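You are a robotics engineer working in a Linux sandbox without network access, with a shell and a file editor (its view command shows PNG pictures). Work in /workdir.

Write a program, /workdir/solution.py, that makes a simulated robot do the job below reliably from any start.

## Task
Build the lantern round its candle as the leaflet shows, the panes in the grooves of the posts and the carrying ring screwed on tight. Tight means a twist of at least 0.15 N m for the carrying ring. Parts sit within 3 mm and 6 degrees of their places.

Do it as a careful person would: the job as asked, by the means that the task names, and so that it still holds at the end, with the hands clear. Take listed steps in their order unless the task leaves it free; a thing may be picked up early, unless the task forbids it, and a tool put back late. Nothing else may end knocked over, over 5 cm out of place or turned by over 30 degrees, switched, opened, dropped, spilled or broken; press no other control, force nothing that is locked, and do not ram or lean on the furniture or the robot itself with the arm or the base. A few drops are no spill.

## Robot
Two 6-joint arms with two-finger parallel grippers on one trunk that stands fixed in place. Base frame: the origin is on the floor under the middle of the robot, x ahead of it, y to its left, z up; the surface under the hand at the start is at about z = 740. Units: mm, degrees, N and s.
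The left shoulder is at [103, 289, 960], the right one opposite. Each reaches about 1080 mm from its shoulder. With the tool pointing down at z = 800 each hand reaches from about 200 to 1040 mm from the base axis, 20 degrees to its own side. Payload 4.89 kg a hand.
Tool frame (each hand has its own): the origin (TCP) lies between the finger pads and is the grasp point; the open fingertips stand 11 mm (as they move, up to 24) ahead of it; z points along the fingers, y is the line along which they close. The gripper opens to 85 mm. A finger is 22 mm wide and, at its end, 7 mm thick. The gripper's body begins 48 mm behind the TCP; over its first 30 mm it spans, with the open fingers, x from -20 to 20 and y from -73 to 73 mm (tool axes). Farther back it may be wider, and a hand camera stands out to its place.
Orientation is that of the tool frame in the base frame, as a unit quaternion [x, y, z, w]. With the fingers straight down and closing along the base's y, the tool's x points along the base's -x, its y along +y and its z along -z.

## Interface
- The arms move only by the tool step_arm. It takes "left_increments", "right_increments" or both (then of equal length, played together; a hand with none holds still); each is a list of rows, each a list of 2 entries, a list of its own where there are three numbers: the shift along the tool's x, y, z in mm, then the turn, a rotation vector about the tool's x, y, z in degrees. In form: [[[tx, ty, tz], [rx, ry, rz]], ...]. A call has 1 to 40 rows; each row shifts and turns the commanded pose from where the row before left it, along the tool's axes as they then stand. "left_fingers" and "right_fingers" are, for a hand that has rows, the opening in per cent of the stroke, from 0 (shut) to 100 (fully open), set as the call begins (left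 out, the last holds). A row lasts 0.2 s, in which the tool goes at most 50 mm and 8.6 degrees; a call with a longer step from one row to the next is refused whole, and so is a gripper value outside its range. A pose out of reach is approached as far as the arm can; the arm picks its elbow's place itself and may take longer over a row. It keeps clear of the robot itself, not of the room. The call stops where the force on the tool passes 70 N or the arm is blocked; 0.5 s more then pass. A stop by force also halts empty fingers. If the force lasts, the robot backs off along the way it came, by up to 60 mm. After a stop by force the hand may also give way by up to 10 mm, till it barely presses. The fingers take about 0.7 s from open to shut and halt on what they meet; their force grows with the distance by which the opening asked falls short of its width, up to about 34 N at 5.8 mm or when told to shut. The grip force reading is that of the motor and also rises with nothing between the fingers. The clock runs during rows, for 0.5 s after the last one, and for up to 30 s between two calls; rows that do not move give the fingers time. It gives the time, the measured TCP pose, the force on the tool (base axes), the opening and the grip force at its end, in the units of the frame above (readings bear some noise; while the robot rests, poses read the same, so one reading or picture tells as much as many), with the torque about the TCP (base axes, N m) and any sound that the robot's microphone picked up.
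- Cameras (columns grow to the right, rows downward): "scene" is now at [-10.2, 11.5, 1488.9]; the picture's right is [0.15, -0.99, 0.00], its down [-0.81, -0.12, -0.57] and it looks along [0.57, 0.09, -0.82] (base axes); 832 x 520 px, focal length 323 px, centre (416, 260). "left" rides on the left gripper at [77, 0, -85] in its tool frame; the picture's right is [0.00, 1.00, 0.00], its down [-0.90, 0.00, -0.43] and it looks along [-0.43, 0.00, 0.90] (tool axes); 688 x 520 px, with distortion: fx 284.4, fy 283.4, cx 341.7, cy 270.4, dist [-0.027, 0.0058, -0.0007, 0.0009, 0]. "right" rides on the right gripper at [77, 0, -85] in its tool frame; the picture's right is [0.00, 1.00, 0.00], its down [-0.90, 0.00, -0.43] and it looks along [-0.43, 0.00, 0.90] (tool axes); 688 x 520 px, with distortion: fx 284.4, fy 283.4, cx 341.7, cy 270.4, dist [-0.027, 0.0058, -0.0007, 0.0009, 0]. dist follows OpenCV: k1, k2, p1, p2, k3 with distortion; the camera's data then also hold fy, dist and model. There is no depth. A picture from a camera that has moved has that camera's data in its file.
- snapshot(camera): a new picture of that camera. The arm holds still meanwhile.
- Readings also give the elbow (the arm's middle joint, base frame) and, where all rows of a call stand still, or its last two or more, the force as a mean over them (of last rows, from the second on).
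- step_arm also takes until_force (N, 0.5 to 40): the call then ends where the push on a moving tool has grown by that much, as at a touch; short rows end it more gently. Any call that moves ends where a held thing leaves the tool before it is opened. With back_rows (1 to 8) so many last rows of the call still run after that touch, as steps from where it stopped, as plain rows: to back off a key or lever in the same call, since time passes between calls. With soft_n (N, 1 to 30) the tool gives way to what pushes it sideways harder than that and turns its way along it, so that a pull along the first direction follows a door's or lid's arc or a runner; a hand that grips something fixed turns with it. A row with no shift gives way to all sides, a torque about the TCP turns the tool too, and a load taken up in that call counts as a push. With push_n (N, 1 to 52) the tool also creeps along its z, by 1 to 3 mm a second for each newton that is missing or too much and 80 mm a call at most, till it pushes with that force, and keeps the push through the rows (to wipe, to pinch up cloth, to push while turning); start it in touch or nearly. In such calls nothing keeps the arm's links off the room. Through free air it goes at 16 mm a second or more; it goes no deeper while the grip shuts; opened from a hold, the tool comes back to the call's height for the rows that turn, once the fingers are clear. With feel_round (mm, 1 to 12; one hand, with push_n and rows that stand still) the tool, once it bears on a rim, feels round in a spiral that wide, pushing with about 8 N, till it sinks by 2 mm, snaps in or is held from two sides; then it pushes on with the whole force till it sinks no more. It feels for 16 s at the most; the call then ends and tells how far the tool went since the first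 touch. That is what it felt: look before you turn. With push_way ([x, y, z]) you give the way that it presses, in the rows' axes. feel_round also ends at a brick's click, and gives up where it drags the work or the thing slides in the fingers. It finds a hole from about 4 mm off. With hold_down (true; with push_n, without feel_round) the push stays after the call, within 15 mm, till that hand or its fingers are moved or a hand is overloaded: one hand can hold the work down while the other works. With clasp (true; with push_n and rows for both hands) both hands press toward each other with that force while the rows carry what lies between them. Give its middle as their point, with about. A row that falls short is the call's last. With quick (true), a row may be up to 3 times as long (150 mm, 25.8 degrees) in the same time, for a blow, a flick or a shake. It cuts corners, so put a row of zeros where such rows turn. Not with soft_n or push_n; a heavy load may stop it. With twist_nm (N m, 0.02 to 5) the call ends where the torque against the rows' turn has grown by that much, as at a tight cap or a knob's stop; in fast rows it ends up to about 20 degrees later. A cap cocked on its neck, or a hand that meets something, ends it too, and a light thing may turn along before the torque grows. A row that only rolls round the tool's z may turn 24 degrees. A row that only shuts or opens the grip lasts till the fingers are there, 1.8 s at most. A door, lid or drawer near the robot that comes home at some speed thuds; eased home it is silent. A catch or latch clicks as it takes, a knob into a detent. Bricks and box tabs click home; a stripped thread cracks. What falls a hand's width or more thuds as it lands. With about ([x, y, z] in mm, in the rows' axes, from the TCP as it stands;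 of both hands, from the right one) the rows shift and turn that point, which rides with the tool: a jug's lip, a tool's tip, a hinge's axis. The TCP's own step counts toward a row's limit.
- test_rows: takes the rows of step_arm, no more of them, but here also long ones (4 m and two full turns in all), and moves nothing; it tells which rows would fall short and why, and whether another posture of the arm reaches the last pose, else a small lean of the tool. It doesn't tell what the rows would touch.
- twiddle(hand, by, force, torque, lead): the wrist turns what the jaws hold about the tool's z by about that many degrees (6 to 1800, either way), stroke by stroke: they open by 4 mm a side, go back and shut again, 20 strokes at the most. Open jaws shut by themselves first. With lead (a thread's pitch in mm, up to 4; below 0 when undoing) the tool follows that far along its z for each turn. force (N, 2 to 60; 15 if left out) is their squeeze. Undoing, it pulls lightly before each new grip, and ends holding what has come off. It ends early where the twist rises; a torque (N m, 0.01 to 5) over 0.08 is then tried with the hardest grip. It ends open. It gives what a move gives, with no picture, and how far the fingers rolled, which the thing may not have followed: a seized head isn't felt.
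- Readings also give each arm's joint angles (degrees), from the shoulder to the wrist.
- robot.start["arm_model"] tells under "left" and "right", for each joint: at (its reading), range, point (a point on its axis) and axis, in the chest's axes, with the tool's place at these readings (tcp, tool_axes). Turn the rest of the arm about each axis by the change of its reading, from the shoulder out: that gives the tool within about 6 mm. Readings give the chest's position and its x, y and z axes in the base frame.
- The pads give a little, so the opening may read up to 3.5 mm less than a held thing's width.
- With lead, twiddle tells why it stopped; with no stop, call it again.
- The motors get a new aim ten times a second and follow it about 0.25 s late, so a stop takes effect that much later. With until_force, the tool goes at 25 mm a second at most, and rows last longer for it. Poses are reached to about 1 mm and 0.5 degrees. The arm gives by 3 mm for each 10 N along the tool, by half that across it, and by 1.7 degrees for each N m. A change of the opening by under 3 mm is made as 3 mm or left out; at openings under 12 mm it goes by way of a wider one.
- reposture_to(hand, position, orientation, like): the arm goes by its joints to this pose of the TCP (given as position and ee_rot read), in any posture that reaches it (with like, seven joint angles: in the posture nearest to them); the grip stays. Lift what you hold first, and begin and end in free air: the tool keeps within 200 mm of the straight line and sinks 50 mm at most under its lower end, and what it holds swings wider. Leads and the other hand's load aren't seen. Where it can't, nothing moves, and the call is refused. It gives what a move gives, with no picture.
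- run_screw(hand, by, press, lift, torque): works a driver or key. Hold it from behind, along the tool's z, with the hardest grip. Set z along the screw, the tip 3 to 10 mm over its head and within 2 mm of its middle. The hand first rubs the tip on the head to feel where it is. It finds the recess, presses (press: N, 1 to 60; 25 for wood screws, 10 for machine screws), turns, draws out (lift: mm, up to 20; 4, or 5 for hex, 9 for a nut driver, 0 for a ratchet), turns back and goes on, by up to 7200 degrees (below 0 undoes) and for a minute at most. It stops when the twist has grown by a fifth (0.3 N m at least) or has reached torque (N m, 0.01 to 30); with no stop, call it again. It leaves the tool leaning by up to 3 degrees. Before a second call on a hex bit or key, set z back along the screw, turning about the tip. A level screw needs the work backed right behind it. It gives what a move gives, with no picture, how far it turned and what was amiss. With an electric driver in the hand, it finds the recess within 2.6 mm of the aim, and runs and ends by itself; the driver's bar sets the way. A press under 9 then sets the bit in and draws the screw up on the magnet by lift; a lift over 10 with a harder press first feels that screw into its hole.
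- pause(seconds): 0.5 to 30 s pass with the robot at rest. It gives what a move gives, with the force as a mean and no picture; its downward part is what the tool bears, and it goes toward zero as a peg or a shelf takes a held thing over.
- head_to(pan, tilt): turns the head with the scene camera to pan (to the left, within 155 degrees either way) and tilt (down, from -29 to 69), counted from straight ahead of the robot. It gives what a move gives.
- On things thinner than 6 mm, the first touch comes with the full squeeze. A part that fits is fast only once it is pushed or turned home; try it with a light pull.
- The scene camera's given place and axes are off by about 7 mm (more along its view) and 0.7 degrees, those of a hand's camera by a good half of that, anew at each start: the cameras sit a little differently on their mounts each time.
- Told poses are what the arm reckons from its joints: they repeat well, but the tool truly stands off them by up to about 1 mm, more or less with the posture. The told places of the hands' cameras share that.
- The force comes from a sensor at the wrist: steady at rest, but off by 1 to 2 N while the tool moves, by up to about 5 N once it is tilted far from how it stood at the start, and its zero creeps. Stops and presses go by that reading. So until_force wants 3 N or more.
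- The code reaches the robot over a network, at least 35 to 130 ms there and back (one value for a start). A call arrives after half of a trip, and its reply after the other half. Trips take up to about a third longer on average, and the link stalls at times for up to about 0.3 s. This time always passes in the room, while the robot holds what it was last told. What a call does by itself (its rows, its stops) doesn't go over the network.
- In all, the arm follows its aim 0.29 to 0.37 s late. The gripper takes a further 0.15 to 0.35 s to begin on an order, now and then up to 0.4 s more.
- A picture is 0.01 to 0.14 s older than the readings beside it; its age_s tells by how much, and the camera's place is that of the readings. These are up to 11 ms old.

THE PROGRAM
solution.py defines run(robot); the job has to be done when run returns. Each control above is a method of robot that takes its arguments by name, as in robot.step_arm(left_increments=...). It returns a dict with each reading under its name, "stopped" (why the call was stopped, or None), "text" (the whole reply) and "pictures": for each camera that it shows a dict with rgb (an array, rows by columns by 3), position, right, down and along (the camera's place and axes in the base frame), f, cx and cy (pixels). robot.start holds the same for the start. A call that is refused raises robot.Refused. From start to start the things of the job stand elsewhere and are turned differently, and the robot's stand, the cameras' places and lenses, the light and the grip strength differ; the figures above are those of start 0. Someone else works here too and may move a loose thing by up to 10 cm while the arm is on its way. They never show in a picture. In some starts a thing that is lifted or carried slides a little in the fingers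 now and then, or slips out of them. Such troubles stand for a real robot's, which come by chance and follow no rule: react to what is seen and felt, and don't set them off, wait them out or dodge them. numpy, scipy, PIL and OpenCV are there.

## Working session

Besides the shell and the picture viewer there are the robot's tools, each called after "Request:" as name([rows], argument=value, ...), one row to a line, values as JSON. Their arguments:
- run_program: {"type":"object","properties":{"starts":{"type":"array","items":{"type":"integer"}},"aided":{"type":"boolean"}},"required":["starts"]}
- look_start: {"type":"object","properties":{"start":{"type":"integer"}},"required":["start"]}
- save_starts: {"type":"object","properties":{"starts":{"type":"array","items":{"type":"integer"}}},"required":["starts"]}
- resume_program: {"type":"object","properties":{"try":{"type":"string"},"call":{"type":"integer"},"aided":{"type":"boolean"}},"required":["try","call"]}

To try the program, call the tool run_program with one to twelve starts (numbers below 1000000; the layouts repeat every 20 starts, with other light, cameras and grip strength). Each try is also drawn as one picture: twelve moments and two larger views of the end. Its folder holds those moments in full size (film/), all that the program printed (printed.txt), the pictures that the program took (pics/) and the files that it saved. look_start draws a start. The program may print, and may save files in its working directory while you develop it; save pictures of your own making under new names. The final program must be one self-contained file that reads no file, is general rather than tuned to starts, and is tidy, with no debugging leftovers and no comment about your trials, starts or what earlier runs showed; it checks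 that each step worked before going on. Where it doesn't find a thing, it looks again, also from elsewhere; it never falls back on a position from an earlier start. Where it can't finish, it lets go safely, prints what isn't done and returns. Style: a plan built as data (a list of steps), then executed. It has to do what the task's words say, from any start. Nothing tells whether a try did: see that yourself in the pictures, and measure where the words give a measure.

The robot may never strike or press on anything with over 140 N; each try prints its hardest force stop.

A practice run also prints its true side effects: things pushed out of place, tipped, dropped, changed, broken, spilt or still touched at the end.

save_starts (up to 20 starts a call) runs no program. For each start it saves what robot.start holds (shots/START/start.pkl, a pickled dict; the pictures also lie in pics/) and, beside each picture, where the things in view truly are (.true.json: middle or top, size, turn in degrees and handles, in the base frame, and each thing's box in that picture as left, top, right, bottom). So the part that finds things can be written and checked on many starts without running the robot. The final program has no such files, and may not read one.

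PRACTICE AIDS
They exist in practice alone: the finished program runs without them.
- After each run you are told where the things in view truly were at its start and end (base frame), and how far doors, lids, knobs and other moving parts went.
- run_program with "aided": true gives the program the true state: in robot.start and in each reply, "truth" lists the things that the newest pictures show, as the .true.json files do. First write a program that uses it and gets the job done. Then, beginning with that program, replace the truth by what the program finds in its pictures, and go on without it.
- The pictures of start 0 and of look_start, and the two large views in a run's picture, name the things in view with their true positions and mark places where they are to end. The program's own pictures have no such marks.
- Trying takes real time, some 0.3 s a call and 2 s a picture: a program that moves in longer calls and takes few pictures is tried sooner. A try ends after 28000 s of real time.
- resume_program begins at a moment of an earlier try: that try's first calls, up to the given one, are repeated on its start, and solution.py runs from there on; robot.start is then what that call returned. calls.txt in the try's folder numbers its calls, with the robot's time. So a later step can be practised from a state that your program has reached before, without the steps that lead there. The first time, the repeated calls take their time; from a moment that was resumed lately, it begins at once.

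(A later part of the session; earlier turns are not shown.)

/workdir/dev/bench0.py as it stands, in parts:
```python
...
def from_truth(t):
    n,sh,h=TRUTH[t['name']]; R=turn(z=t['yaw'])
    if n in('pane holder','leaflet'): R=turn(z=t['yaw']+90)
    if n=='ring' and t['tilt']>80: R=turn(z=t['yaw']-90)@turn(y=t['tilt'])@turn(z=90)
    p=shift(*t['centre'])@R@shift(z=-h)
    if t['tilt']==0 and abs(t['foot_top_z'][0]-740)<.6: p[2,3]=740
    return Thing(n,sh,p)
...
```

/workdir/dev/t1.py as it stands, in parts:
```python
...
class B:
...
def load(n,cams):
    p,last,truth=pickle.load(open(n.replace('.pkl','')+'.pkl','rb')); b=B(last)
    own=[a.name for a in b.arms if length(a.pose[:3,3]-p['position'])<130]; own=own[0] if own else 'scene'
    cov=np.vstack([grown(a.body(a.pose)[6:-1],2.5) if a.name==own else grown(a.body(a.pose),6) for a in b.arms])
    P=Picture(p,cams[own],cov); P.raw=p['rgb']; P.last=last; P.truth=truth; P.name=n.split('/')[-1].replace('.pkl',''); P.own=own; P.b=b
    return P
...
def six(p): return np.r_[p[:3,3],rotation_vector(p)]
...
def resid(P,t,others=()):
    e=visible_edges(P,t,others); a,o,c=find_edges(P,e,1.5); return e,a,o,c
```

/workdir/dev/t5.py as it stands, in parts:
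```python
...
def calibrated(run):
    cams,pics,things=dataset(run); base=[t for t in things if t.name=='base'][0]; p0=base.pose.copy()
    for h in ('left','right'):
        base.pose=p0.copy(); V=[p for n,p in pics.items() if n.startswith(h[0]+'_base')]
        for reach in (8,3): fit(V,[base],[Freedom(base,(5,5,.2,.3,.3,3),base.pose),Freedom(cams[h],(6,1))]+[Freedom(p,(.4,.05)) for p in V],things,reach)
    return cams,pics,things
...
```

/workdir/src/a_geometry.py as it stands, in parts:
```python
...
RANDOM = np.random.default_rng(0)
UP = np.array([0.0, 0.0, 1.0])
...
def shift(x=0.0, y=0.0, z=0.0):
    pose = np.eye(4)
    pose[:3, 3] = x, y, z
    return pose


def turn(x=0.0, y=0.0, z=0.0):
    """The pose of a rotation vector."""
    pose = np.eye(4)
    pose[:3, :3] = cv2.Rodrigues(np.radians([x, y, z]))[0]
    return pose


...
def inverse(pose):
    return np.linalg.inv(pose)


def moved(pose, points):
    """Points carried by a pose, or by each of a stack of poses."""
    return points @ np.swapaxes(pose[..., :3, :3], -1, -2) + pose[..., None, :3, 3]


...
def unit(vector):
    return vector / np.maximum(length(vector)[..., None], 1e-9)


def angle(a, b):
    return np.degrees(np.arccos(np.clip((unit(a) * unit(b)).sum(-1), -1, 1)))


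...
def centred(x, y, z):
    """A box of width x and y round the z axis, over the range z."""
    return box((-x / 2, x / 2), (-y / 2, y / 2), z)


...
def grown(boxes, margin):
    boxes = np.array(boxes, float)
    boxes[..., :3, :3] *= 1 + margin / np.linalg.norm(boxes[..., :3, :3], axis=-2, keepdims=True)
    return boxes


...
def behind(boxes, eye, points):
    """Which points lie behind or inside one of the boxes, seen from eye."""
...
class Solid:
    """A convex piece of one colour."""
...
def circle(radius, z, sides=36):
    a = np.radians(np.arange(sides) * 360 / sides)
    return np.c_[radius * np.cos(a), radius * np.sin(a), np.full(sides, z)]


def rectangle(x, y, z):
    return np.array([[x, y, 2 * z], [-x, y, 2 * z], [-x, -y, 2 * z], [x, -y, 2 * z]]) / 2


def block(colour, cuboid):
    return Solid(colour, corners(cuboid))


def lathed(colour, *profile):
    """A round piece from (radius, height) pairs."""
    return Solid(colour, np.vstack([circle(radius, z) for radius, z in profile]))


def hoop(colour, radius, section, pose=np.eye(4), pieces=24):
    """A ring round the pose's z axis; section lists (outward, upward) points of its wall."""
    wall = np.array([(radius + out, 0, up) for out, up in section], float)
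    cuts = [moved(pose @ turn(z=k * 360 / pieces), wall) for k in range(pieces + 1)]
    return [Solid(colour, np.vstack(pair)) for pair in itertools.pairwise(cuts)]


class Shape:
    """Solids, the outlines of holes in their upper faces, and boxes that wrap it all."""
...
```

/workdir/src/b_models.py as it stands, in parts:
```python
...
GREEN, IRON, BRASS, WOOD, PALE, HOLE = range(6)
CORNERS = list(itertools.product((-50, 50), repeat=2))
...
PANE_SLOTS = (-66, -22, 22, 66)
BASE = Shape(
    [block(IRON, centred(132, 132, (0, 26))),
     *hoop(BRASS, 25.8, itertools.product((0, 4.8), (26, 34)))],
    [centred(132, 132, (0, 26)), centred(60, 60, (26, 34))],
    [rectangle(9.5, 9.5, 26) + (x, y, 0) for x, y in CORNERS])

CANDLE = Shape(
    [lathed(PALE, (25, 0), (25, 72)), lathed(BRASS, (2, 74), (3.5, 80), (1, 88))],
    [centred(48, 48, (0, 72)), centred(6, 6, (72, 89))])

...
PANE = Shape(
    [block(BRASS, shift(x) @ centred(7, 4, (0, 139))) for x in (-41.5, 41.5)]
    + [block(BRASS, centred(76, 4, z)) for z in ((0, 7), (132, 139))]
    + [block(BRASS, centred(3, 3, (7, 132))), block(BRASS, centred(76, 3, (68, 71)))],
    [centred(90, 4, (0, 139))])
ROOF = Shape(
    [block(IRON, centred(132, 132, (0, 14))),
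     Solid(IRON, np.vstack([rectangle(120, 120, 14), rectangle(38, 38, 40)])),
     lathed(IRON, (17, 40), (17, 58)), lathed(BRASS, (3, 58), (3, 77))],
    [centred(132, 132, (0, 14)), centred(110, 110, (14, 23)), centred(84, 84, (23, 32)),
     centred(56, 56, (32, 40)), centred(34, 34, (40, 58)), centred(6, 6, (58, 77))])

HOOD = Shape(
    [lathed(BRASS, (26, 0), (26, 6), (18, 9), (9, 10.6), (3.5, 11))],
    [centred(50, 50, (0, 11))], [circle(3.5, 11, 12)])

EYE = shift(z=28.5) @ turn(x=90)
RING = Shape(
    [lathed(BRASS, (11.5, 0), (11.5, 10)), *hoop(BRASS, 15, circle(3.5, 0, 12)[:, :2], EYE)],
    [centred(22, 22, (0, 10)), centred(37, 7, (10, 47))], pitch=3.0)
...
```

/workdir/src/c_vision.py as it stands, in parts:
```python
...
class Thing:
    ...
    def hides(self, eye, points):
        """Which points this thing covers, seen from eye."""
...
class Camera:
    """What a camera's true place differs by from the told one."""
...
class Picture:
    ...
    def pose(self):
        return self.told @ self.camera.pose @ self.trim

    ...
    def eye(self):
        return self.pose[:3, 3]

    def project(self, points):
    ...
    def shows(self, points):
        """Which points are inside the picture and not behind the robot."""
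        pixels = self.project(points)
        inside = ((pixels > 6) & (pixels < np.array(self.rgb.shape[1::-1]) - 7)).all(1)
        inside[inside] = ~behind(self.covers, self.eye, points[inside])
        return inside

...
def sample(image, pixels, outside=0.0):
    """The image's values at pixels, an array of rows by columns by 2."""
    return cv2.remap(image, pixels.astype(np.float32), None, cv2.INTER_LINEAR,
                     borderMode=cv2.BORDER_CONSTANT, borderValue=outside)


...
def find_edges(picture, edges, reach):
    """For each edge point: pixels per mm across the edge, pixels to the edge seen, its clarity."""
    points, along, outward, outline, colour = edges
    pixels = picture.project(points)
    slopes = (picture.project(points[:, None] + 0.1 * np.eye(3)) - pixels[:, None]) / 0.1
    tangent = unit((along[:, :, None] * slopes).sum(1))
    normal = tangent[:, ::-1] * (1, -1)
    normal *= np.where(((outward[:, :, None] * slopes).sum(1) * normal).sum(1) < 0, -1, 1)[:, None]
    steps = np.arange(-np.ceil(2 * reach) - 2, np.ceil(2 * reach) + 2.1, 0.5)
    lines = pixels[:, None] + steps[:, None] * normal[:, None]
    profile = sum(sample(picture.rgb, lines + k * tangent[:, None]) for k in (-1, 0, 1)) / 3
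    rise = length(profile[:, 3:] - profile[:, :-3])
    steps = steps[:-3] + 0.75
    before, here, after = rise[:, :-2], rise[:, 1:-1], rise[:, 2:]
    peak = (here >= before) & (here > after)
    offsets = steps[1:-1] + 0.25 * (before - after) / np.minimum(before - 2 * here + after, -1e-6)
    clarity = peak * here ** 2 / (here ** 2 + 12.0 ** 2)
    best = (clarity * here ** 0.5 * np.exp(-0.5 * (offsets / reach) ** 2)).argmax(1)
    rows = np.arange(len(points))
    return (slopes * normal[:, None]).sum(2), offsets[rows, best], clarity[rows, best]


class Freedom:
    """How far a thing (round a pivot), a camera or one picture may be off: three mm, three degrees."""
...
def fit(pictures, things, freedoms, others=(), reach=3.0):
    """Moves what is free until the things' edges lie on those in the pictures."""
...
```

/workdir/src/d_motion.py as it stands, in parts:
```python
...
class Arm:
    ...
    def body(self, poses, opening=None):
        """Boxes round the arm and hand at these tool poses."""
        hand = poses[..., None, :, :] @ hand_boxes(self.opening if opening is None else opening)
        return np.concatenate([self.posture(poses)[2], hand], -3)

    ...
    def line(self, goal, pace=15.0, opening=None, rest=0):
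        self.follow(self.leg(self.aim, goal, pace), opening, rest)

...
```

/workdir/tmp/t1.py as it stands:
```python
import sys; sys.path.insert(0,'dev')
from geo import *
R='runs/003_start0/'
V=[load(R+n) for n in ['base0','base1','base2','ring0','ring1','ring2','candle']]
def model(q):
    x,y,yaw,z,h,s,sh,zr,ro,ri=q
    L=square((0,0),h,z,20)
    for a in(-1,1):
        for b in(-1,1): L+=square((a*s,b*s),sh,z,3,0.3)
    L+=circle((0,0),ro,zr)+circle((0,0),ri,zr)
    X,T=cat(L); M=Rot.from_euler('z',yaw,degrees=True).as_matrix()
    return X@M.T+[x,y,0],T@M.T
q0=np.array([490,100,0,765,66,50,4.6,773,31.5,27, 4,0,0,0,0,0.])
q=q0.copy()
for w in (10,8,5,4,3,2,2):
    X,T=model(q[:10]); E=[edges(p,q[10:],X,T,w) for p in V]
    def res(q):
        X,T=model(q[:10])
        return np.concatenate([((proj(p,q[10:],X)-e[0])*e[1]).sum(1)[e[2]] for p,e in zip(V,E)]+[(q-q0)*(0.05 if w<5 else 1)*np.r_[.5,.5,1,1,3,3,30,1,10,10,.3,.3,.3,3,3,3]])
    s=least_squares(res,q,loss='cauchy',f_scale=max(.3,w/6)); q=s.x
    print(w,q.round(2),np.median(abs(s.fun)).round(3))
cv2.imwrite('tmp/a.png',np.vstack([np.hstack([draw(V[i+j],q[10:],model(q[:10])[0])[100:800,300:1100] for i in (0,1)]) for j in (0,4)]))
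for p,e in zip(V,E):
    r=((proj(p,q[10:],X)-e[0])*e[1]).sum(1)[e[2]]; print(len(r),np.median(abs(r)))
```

View /workdir/tmp/a.png

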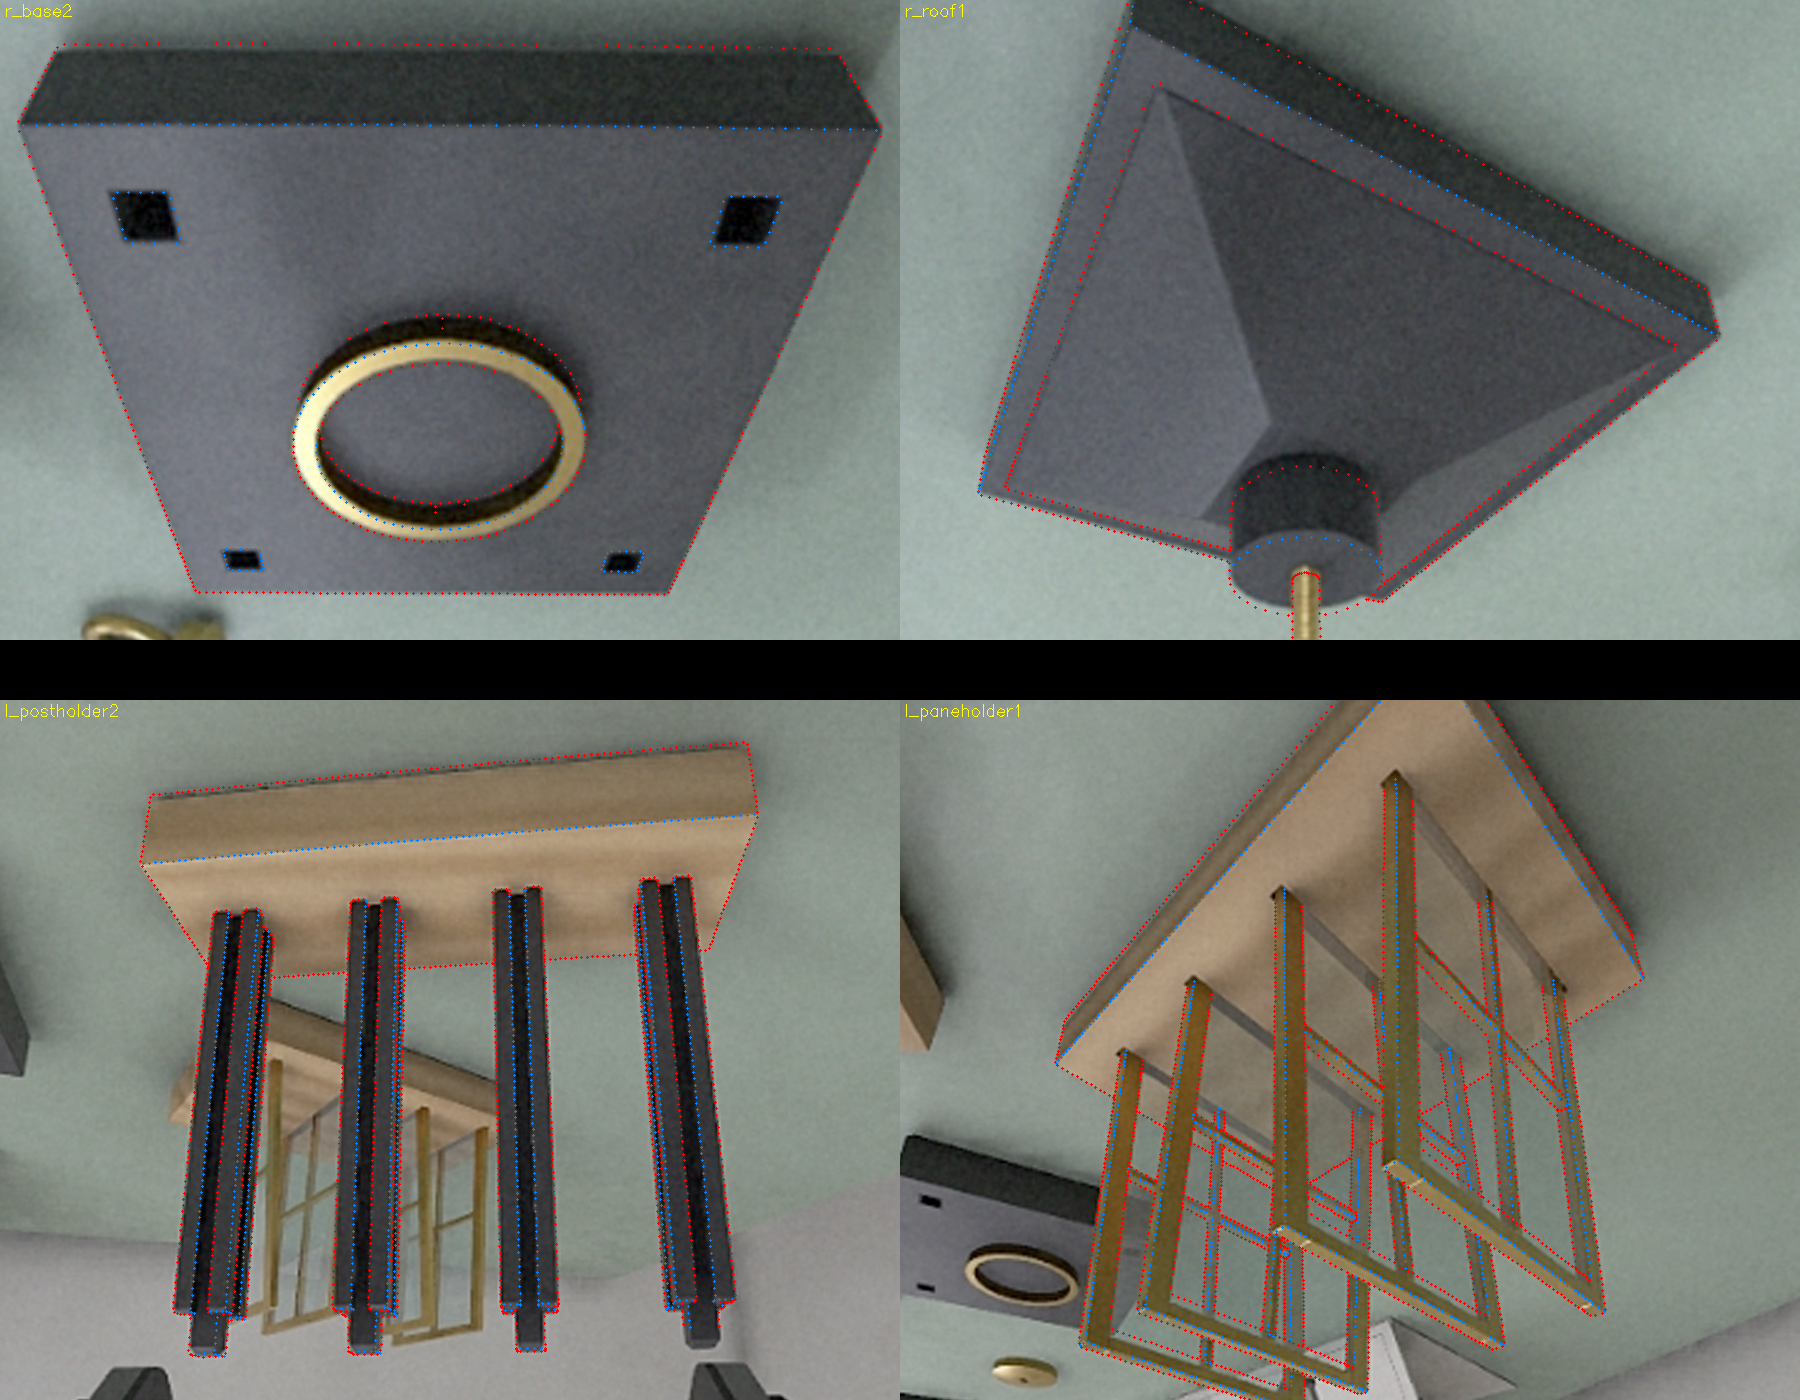

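View /workdir/tmp/b.png

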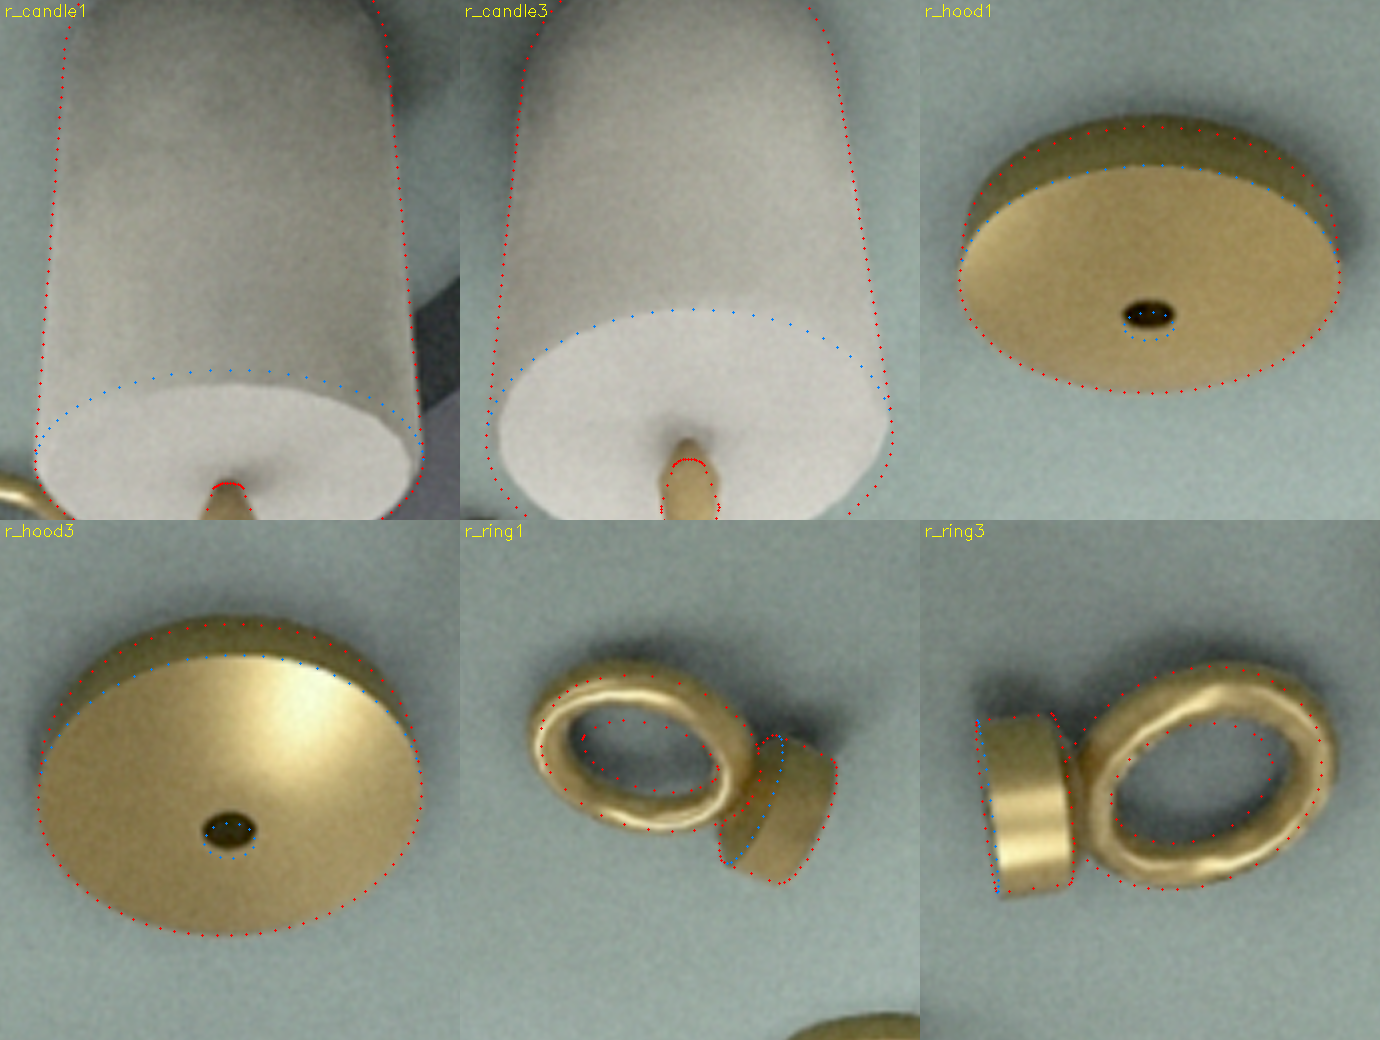

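```bash
cd /workdir; python3 - <<'E'
s=open('src/c_vision.py').read()
s=s.replace("offsets = steps[1:-1] + 0.25 * (before - after) / np.minimum(before - 2 * here + after, -1e-6)","offsets = steps[1:-1] + 0.25 * peak * (before - after) / np.minimum(before - 2 * here + after, -1e-6)")
open('src/c_vision.py','w').write(s)
E
cat > dev/t6.py <<'E'
exec(open('/workdir/dev/t5.py').read().split("if __name__")[0])
from scipy.spatial import cKDTree
def mk_base(p): return Shape([block(IRON, centred(132,132,(p[0],26))),*hoop(BRASS,p[1],itertools.product((0,p[2]-p[1]),(26,p[3])))],[centred(1,1,(0,1))],[rectangle(p[4],p[4],26)+(x,y,0) for x,y in CORNERS])
def mk_roof(p): return Shape([block(IRON, centred(132,132,(0,p[0]))),Solid(IRON,np.vstack([rectangle(p[1],p[1],p[0]),rectangle(p[1],p[1],p[0]+2),rectangle(p[2],p[2],p[3])])),lathed(IRON,(17,p[3]),(17,p[4])),lathed(BRASS,(3,p[4]),(3,p[5]))],[centred(1,1,(0,1))])
def mk_hood(p): return Shape([lathed(BRASS,(p[0],0),(p[0],p[1]),(p[3],p[2]))],[centred(1,1,(0,1))],[circle(p[3],p[2],12)])
def mk_ring(p): return Shape([lathed(BRASS,(p[0],0),(p[0],p[1])),*hoop(BRASS,p[2],circle(p[3],0,12)[:,:2],shift(z=p[4])@turn(x=90))],[centred(1,1,(0,1))],pitch=3)
def mk_candle(p): return Shape([lathed(PALE,(p[0],0),(p[0],p[1]),(p[2],p[3])),lathed(BRASS,(1,p[3]),(p[4],p[5]),(.7,88))],[centred(1,1,(0,1))])
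def mk_pane(p): return Shape([block(BRASS, shift(x*(p[0]-p[1])/2) @ centred(p[1], 4, (0, p[5]))) for x in (-1,1)]+[block(BRASS, centred(p[0]-2*p[1], 4, z)) for z in ((0, p[2]), (p[5]-p[2], p[5]))]+[block(BRASS, centred(p[3], p[4], (p[2], p[5]-p[2]))), block(BRASS, centred(p[0]-2*p[1], p[4], (p[5]/2-p[3]/2,p[5]/2+p[3]/2)))],[centred(1,1,(0,1))])
class Dims(Freedom):
    def __init__(s,ts,mk,p):
        s.ts,s.mk,s.p0=ts,mk,np.array(p,float); s.spread=np.full(6,3.); s.item=None; s.apply(np.zeros(6))
    def apply(s,d):
        n=len(s.p0); s.p=s.p0+d[:n]; sh=s.mk(s.p)
        for t in s.ts: t.shape=sh
        s.D=np.zeros((6,len(sh.edge[0]),3)); s.tree=cKDTree(sh.edge[0])
        for k in range(n):
            a=s.mk(s.p+.01*np.eye(n)[k]).edge[0]; dist,i=cKDTree(a).query(sh.edge[0]); s.D[k]=(a[i]-sh.edge[0])/.01*(dist<.05)[:,None]
    def slopes(s,P,t,pts,across):
        if t not in s.ts: return np.zeros((len(pts),6))
        i=s.tree.query(moved(inverse(t.pose),pts))[1]
        return ((s.D[:,i]@t.pose[:3,:3].T)*across).sum(-1).T
for run in ('016_start2','016_start3'):
    cams,pics,things=calibrated(run); base=[t for t in things if t.name=='base'][0]
    for h in ('left','right'):
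        V=[p for n,p in pics.items() if n.startswith(h[0]+'_base')]; D=Dims([base],mk_base,[1.5,25.8,30.6,34,9.5])
        fit(V,[base],[D,Freedom(base,(5,5,5,.3,.3,3),base.pose),Freedom(cams[h],(6,1))]+[Freedom(p,(.4,.05)) for p in V],things,2); print(run,h,D.p,six(base.pose),six(cams[h].pose))
    for n,mk,p in (('roof',mk_roof,[14,118,38,39,57,77]),('hood',mk_hood,[26,8,11,3.5]),('ring',mk_ring,[11.5,10,15.5,3.5,29]),('candle',mk_candle,[25,70,23.5,73,3.5,80]),('pane',mk_pane,[90,7,7,3,2.5,139])):
        ts=[t for t in things if t.name==n]; V=[q for k,q in pics.items() if k.startswith('r_'+n if n!='pane' else 'l_pane')]
        for t in ts: t.shape=mk(np.array(p,float))
        sp=(3,3,1.5,.3,.3,3) if n not in('ring','pane') else (3,3,1,3,3,3)
        for reach in (4,3): fit(V,ts,[Freedom(t,sp,shift(*t.pose[:3,3])) for t in ts]+[Freedom(q,(.5,.05)) for q in V],things,reach)
        for reach in (2.5,1.5):
            D=Dims(ts,mk,p); fit(V,ts,[D]+[Freedom(t,sp,shift(*t.pose[:3,3])) for t in ts]+[Freedom(q,(.5,.05)) for q in V],things,reach); p=D.p
        print('  ',n,D.p,ts[0].pose[:3,3],angle(ts[0].pose[:3,2],UP).round(1),[round(float(np.abs(resid(P,ts[0],things)[2]).mean()),2) for P in V])
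E
python3 dev/t6.py
```

```text
016_start2 left [ 2.45 26.11 30.23 33.3   9.11] [490.68   0.83 740.03  -0.05   0.13 -90.17] [ 4.68  2.58  0.99 -0.01  0.06  0.55]
016_start2 right [ 2.53 26.04 30.29 33.31  9.09] [489.95   0.17 740.32  -0.03   0.1  -90.25] [-4.72  2.41 -0.1  -0.56 -0.1  -0.21]
   roof [ 15.1  118.61  38.    37.64  57.93  75.41] [ 416.33 -411.68  740.5 ] 0.1 [0.29, 0.64, 0.45]
   hood [26.    7.98 11.06  3.68] [ 514.26 -227.45  740.92] 0.0 [0.25, 0.2, 0.21]
   ring [11.98  9.27 16.39  2.13 28.87] [ 414.41 -128.19  752.41] 99.2 [0.6, 0.63, 0.68]
   candle [24.99 66.32 23.57 69.    3.83 74.91] [362.78  15.61 741.91] 0.1 [0.53, 0.48, 0.38, 0.4]
   pane [ 90.16   7.52   4.47   2.96   3.4  139.15] [582.81 301.11 748.13] 2.4 [0.45, 0.39, 0.59, 0.44]
016_start3 left [ 2.72 25.96 30.35 33.38  8.88] [590.98 -99.68 739.92   0.01   0.13 -90.08] [-1.81  0.43  2.76 -0.14  0.5   0.25]
016_start3 right [ 2.49 26.06 30.27 33.32  9.01] [590.08 -99.26 740.26   0.03   0.11 -90.2 ] [-1.03  0.54 -0.58  0.02 -0.4   0.59]
   roof [ 14.92 118.64  36.2   37.5   57.73  75.85] [ 564.15 -491.5   740.72] 0.1 [0.27, 0.44, 0.57, 0.62]
   hood [26.    7.96 11.    3.71] [ 421.04 -125.87  740.88] 0.1 [0.28, 0.15, 0.15]
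   ring [11.85  9.11 14.5   3.19 28.87] [ 435.4  -286.11  753.95] 102.0 [0.75, 0.5, 0.75]
   candle [25.1  66.06 23.72 68.81  3.84 74.5 ] [ 703.4  -156.16  741.58] 0.1 [0.47, 0.44, 0.29, 0.39]
   pane [ 90.04   7.31   4.17   2.6    3.65 139.09] [629.63 237.48 748.37] 2.4 [0.58, 0.42, 0.88, 0.46]
```

```bash
cd /workdir; python3 - <<'E'
s=open('src/b_models.py').read()
s=s.replace("""[block(IRON, centred(132, 132, (0, 26))),
     *hoop(BRASS, 25.8, itertools.product((0, 4.8), (26, 34)))]""","""[block(IRON, centred(132, 132, (2.5, 26))),
     *hoop(BRASS, 26.1, itertools.product((0, 4.3), (26, 33.4)))]""").replace("rectangle(9.5, 9.5, 26)","rectangle(9, 9, 26)")
s=s.replace("[lathed(PALE, (25, 0), (25, 72)), lathed(BRASS, (2, 74), (3.5, 80), (1, 88))]","[lathed(PALE, (25, 1), (25, 67.5), (23.6, 70.2)), lathed(BRASS, (1, 70.2), (3.8, 76), (1, 88))]").replace("[centred(48, 48, (0, 72)), centred(6, 6, (72, 89))]","[centred(48, 48, (0, 70)), centred(6, 6, (70, 89))]")
s=s.replace("""[block(BRASS, shift(x) @ centred(7, 4, (0, 139))) for x in (-41.5, 41.5)]
    + [block(BRASS, centred(76, 4, z)) for z in ((0, 7), (132, 139))]
    + [block(BRASS, centred(3, 3, (7, 132))), block(BRASS, centred(76, 3, (68, 71)))],""","""[block(BRASS, shift(x) @ centred(7.5, 4, (0, 139))) for x in (-41.25, 41.25)]
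    + [block(BRASS, centred(75, 4, z)) for z in ((0, 4.3), (134.7, 139))]
    + [block(BRASS, centred(2.8, 3.5, (4.3, 134.7))), block(BRASS, centred(75, 3.5, (68.1, 70.9)))],""")
s=s.replace("""[block(IRON, centred(132, 132, (0, 14))),
     Solid(IRON, np.vstack([rectangle(120, 120, 14), rectangle(38, 38, 40)])),
     lathed(IRON, (17, 40), (17, 58)), lathed(BRASS, (3, 58), (3, 77))],
    [centred(132, 132, (0, 14)), centred(110, 110, (14, 23)), centred(84, 84, (23, 32)),
     centred(56, 56, (32, 40)), centred(34, 34, (40, 58)), centred(6, 6, (58, 77))])""","""[block(IRON, centred(132, 132, (0, 15))),
     Solid(IRON, np.vstack([rectangle(118.6, 118.6, 15), rectangle(118.6, 118.6, 17), rectangle(37, 37, 38)])),
     lathed(IRON, (17, 38), (17, 58)), lathed(BRASS, (3, 58), (3, 76))],
    [centred(132, 132, (0, 16)), centred(110, 110, (16, 23)), centred(84, 84, (23, 31)),
     centred(54, 54, (31, 38)), centred(34, 34, (38, 58)), centred(6, 6, (58, 77))])""")
s=s.replace("[lathed(BRASS, (26, 0), (26, 6), (18, 9), (9, 10.6), (3.5, 11))]","[lathed(BRASS, (26, 0), (26, 8), (3.7, 11))]").replace("circle(3.5, 11, 12)","circle(3.7, 11, 12)")
s=s.replace("EYE = shift(z=28.5)","EYE = shift(z=29)").replace("lathed(BRASS, (11.5, 0), (11.5, 10)), *hoop(BRASS, 15, ","lathed(BRASS, (11.7, 0), (11.7, 9.3)), *hoop(BRASS, 15.8, ")
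open('src/b_models.py','w').write(s)
E
cat >> dev/t1.py <<'E'
def startpics(s):
    st=pickle.load(open(f'/workdir/shots/{s}/start.pkl','rb')); b=B(st); out={}; tr={}
    for c in ('scene','left','right'):
        cov=np.vstack([grown(a.body(a.pose)[6:-1],2.5) if a.name==c else grown(a.body(a.pose),6) for a in b.arms])
        P=Picture(st['pictures'][c],Camera(),cov); P.raw=st['pictures'][c]['rgb']; P.name=f'{s}{c}'; P.own=c; out[c]=P
        for t in json.load(open(f'/workdir/shots/{s}/pics/000_{c}.true.json'))['things']: tr[t['name'],tuple(t['centre'])]=t
    things=[from_truth(t) for t in tr.values()]
    H=[t for t in things if t.name=='pane holder'][0]
    for t in things:
        if t.name=='pane':
            y=(inverse(H.pose)@t.pose)[1,3]; k=min(PANE_SLOTS,key=lambda v:abs(v-y)); t.pose=H.pose@shift(0,k,8)@turn(x=-2.4*np.sign(y-k))
    return out,things
E
cat > dev/t7.py <<'E'
exec(open('/workdir/dev/t1.py').read())
D=[];TB=[]
for s in range(20):
    pics,things=startpics(s)
    for c,P in pics.items():
        ts=[t for t in things if t.name not in('pane','leaflet','post')]
        for r in (8,3): fit([P],ts,[Freedom(P.camera,(7,.7))],things,r)
        b=[t for t in things if t.name=='base'][0].pose[:3,3]
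        g=b+np.c_[RANDOM.uniform(-190,330,2500),RANDOM.uniform(-600,600,2500),np.zeros(2500)]
        k=P.shows(g)&~behind(grown(np.vstack([t.boxes for t in things]),3),P.eye,g); tab=sample(P.rgb,P.project(g[k])[None])[0]; ref=np.median(tab,0)
        D.append(np.c_[tab[:400],np.tile(ref,(len(tab[:400]),1)),np.zeros(len(tab[:400])),np.full(len(tab[:400]),c=='scene')]); TB.append(ref)
        for t in things:
            at,n,col=t.shape.skin; X=moved(t.pose,at); N=n@t.pose[:3,:3].T
            k=P.shows(X)&((N*unit(P.eye-X)).sum(1)>.4)
            for o in things: k[k]=~o.hides(P.eye,X[k])
            if t.name in('pane','post','ring') and c=='scene': continue
            if k.sum(): 
                v=sample(P.rgb,P.project(X[k])[None])[0][:80]; D.append(np.c_[v,np.tile(ref,(len(v),1)),np.where(t.name=='leaflet',5,col[k][:80]),np.full(len(v),c=='scene')])
D=np.vstack(D); np.save('tmp/col.npy',D); TB=np.array(TB); L=np.log(TB); print(TB.min(0),TB.max(0),np.percentile(L[:,0]-L[:,1],[0,50,100]),np.percentile(L[:,2]-L[:,1],[0,50,100]))
E
python3 dev/t7.py; cat > dev/t8.py <<'E'
import numpy as np,cv2
D=np.load('tmp/col.npy'); l=np.log((D[:,:3]+8)/(D[:,3:6]+8)); a=l[:,0]-l[:,1]; b=l[:,1]-l[:,2]; v=l.mean(1)
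cols=[(0,160,0),(0,0,0),(0,200,255),(0,0,220),(255,0,200),(255,150,0)]
ims=[]
for x,y,xr,yr in ((a,b,(-.2,.7),(-.4,1.3)),(a,v,(-.2,.7),(-2,.9)),(b,v,(-.4,1.3),(-2,.9))):
    im=np.full((620,620,3),255,np.uint8); u=((x-xr[0])/(xr[1]-xr[0])*620).astype(int).clip(0,619); w=(619-(y-yr[0])/(yr[1]-yr[0])*620).astype(int).clip(0,619)
    for t in np.arange(-2,2,.1 if xr[1]<1 else .2):
        q=int((t-xr[0])/(xr[1]-xr[0])*620); cv2.line(im,(q,0),(q,619),(225,225,225)); cv2.putText(im,f'{t:.1f}',(q,612),0,.4,(0,0,0))
    for t in np.arange(-2,2,.2):
        q=int(619-(t-yr[0])/(yr[1]-yr[0])*620); cv2.line(im,(0,q),(619,q),(225,225,225)); cv2.putText(im,f'{t:.1f}',(2,q),0,.4,(0,0,0))
    p=np.random.permutation(len(D)); im[w[p],u[p]]=np.array(cols)[D[p,6].astype(int)]; ims.append(im)
cv2.imwrite('tmp/a.png',np.hstack(ims))
E
python3 dev/t8.py
```

```text
[77.19 82.9  70.84] [160.96 167.94 144.76] [-0.16 -0.08 -0.  ] [-0.2  -0.13  0.05]
```

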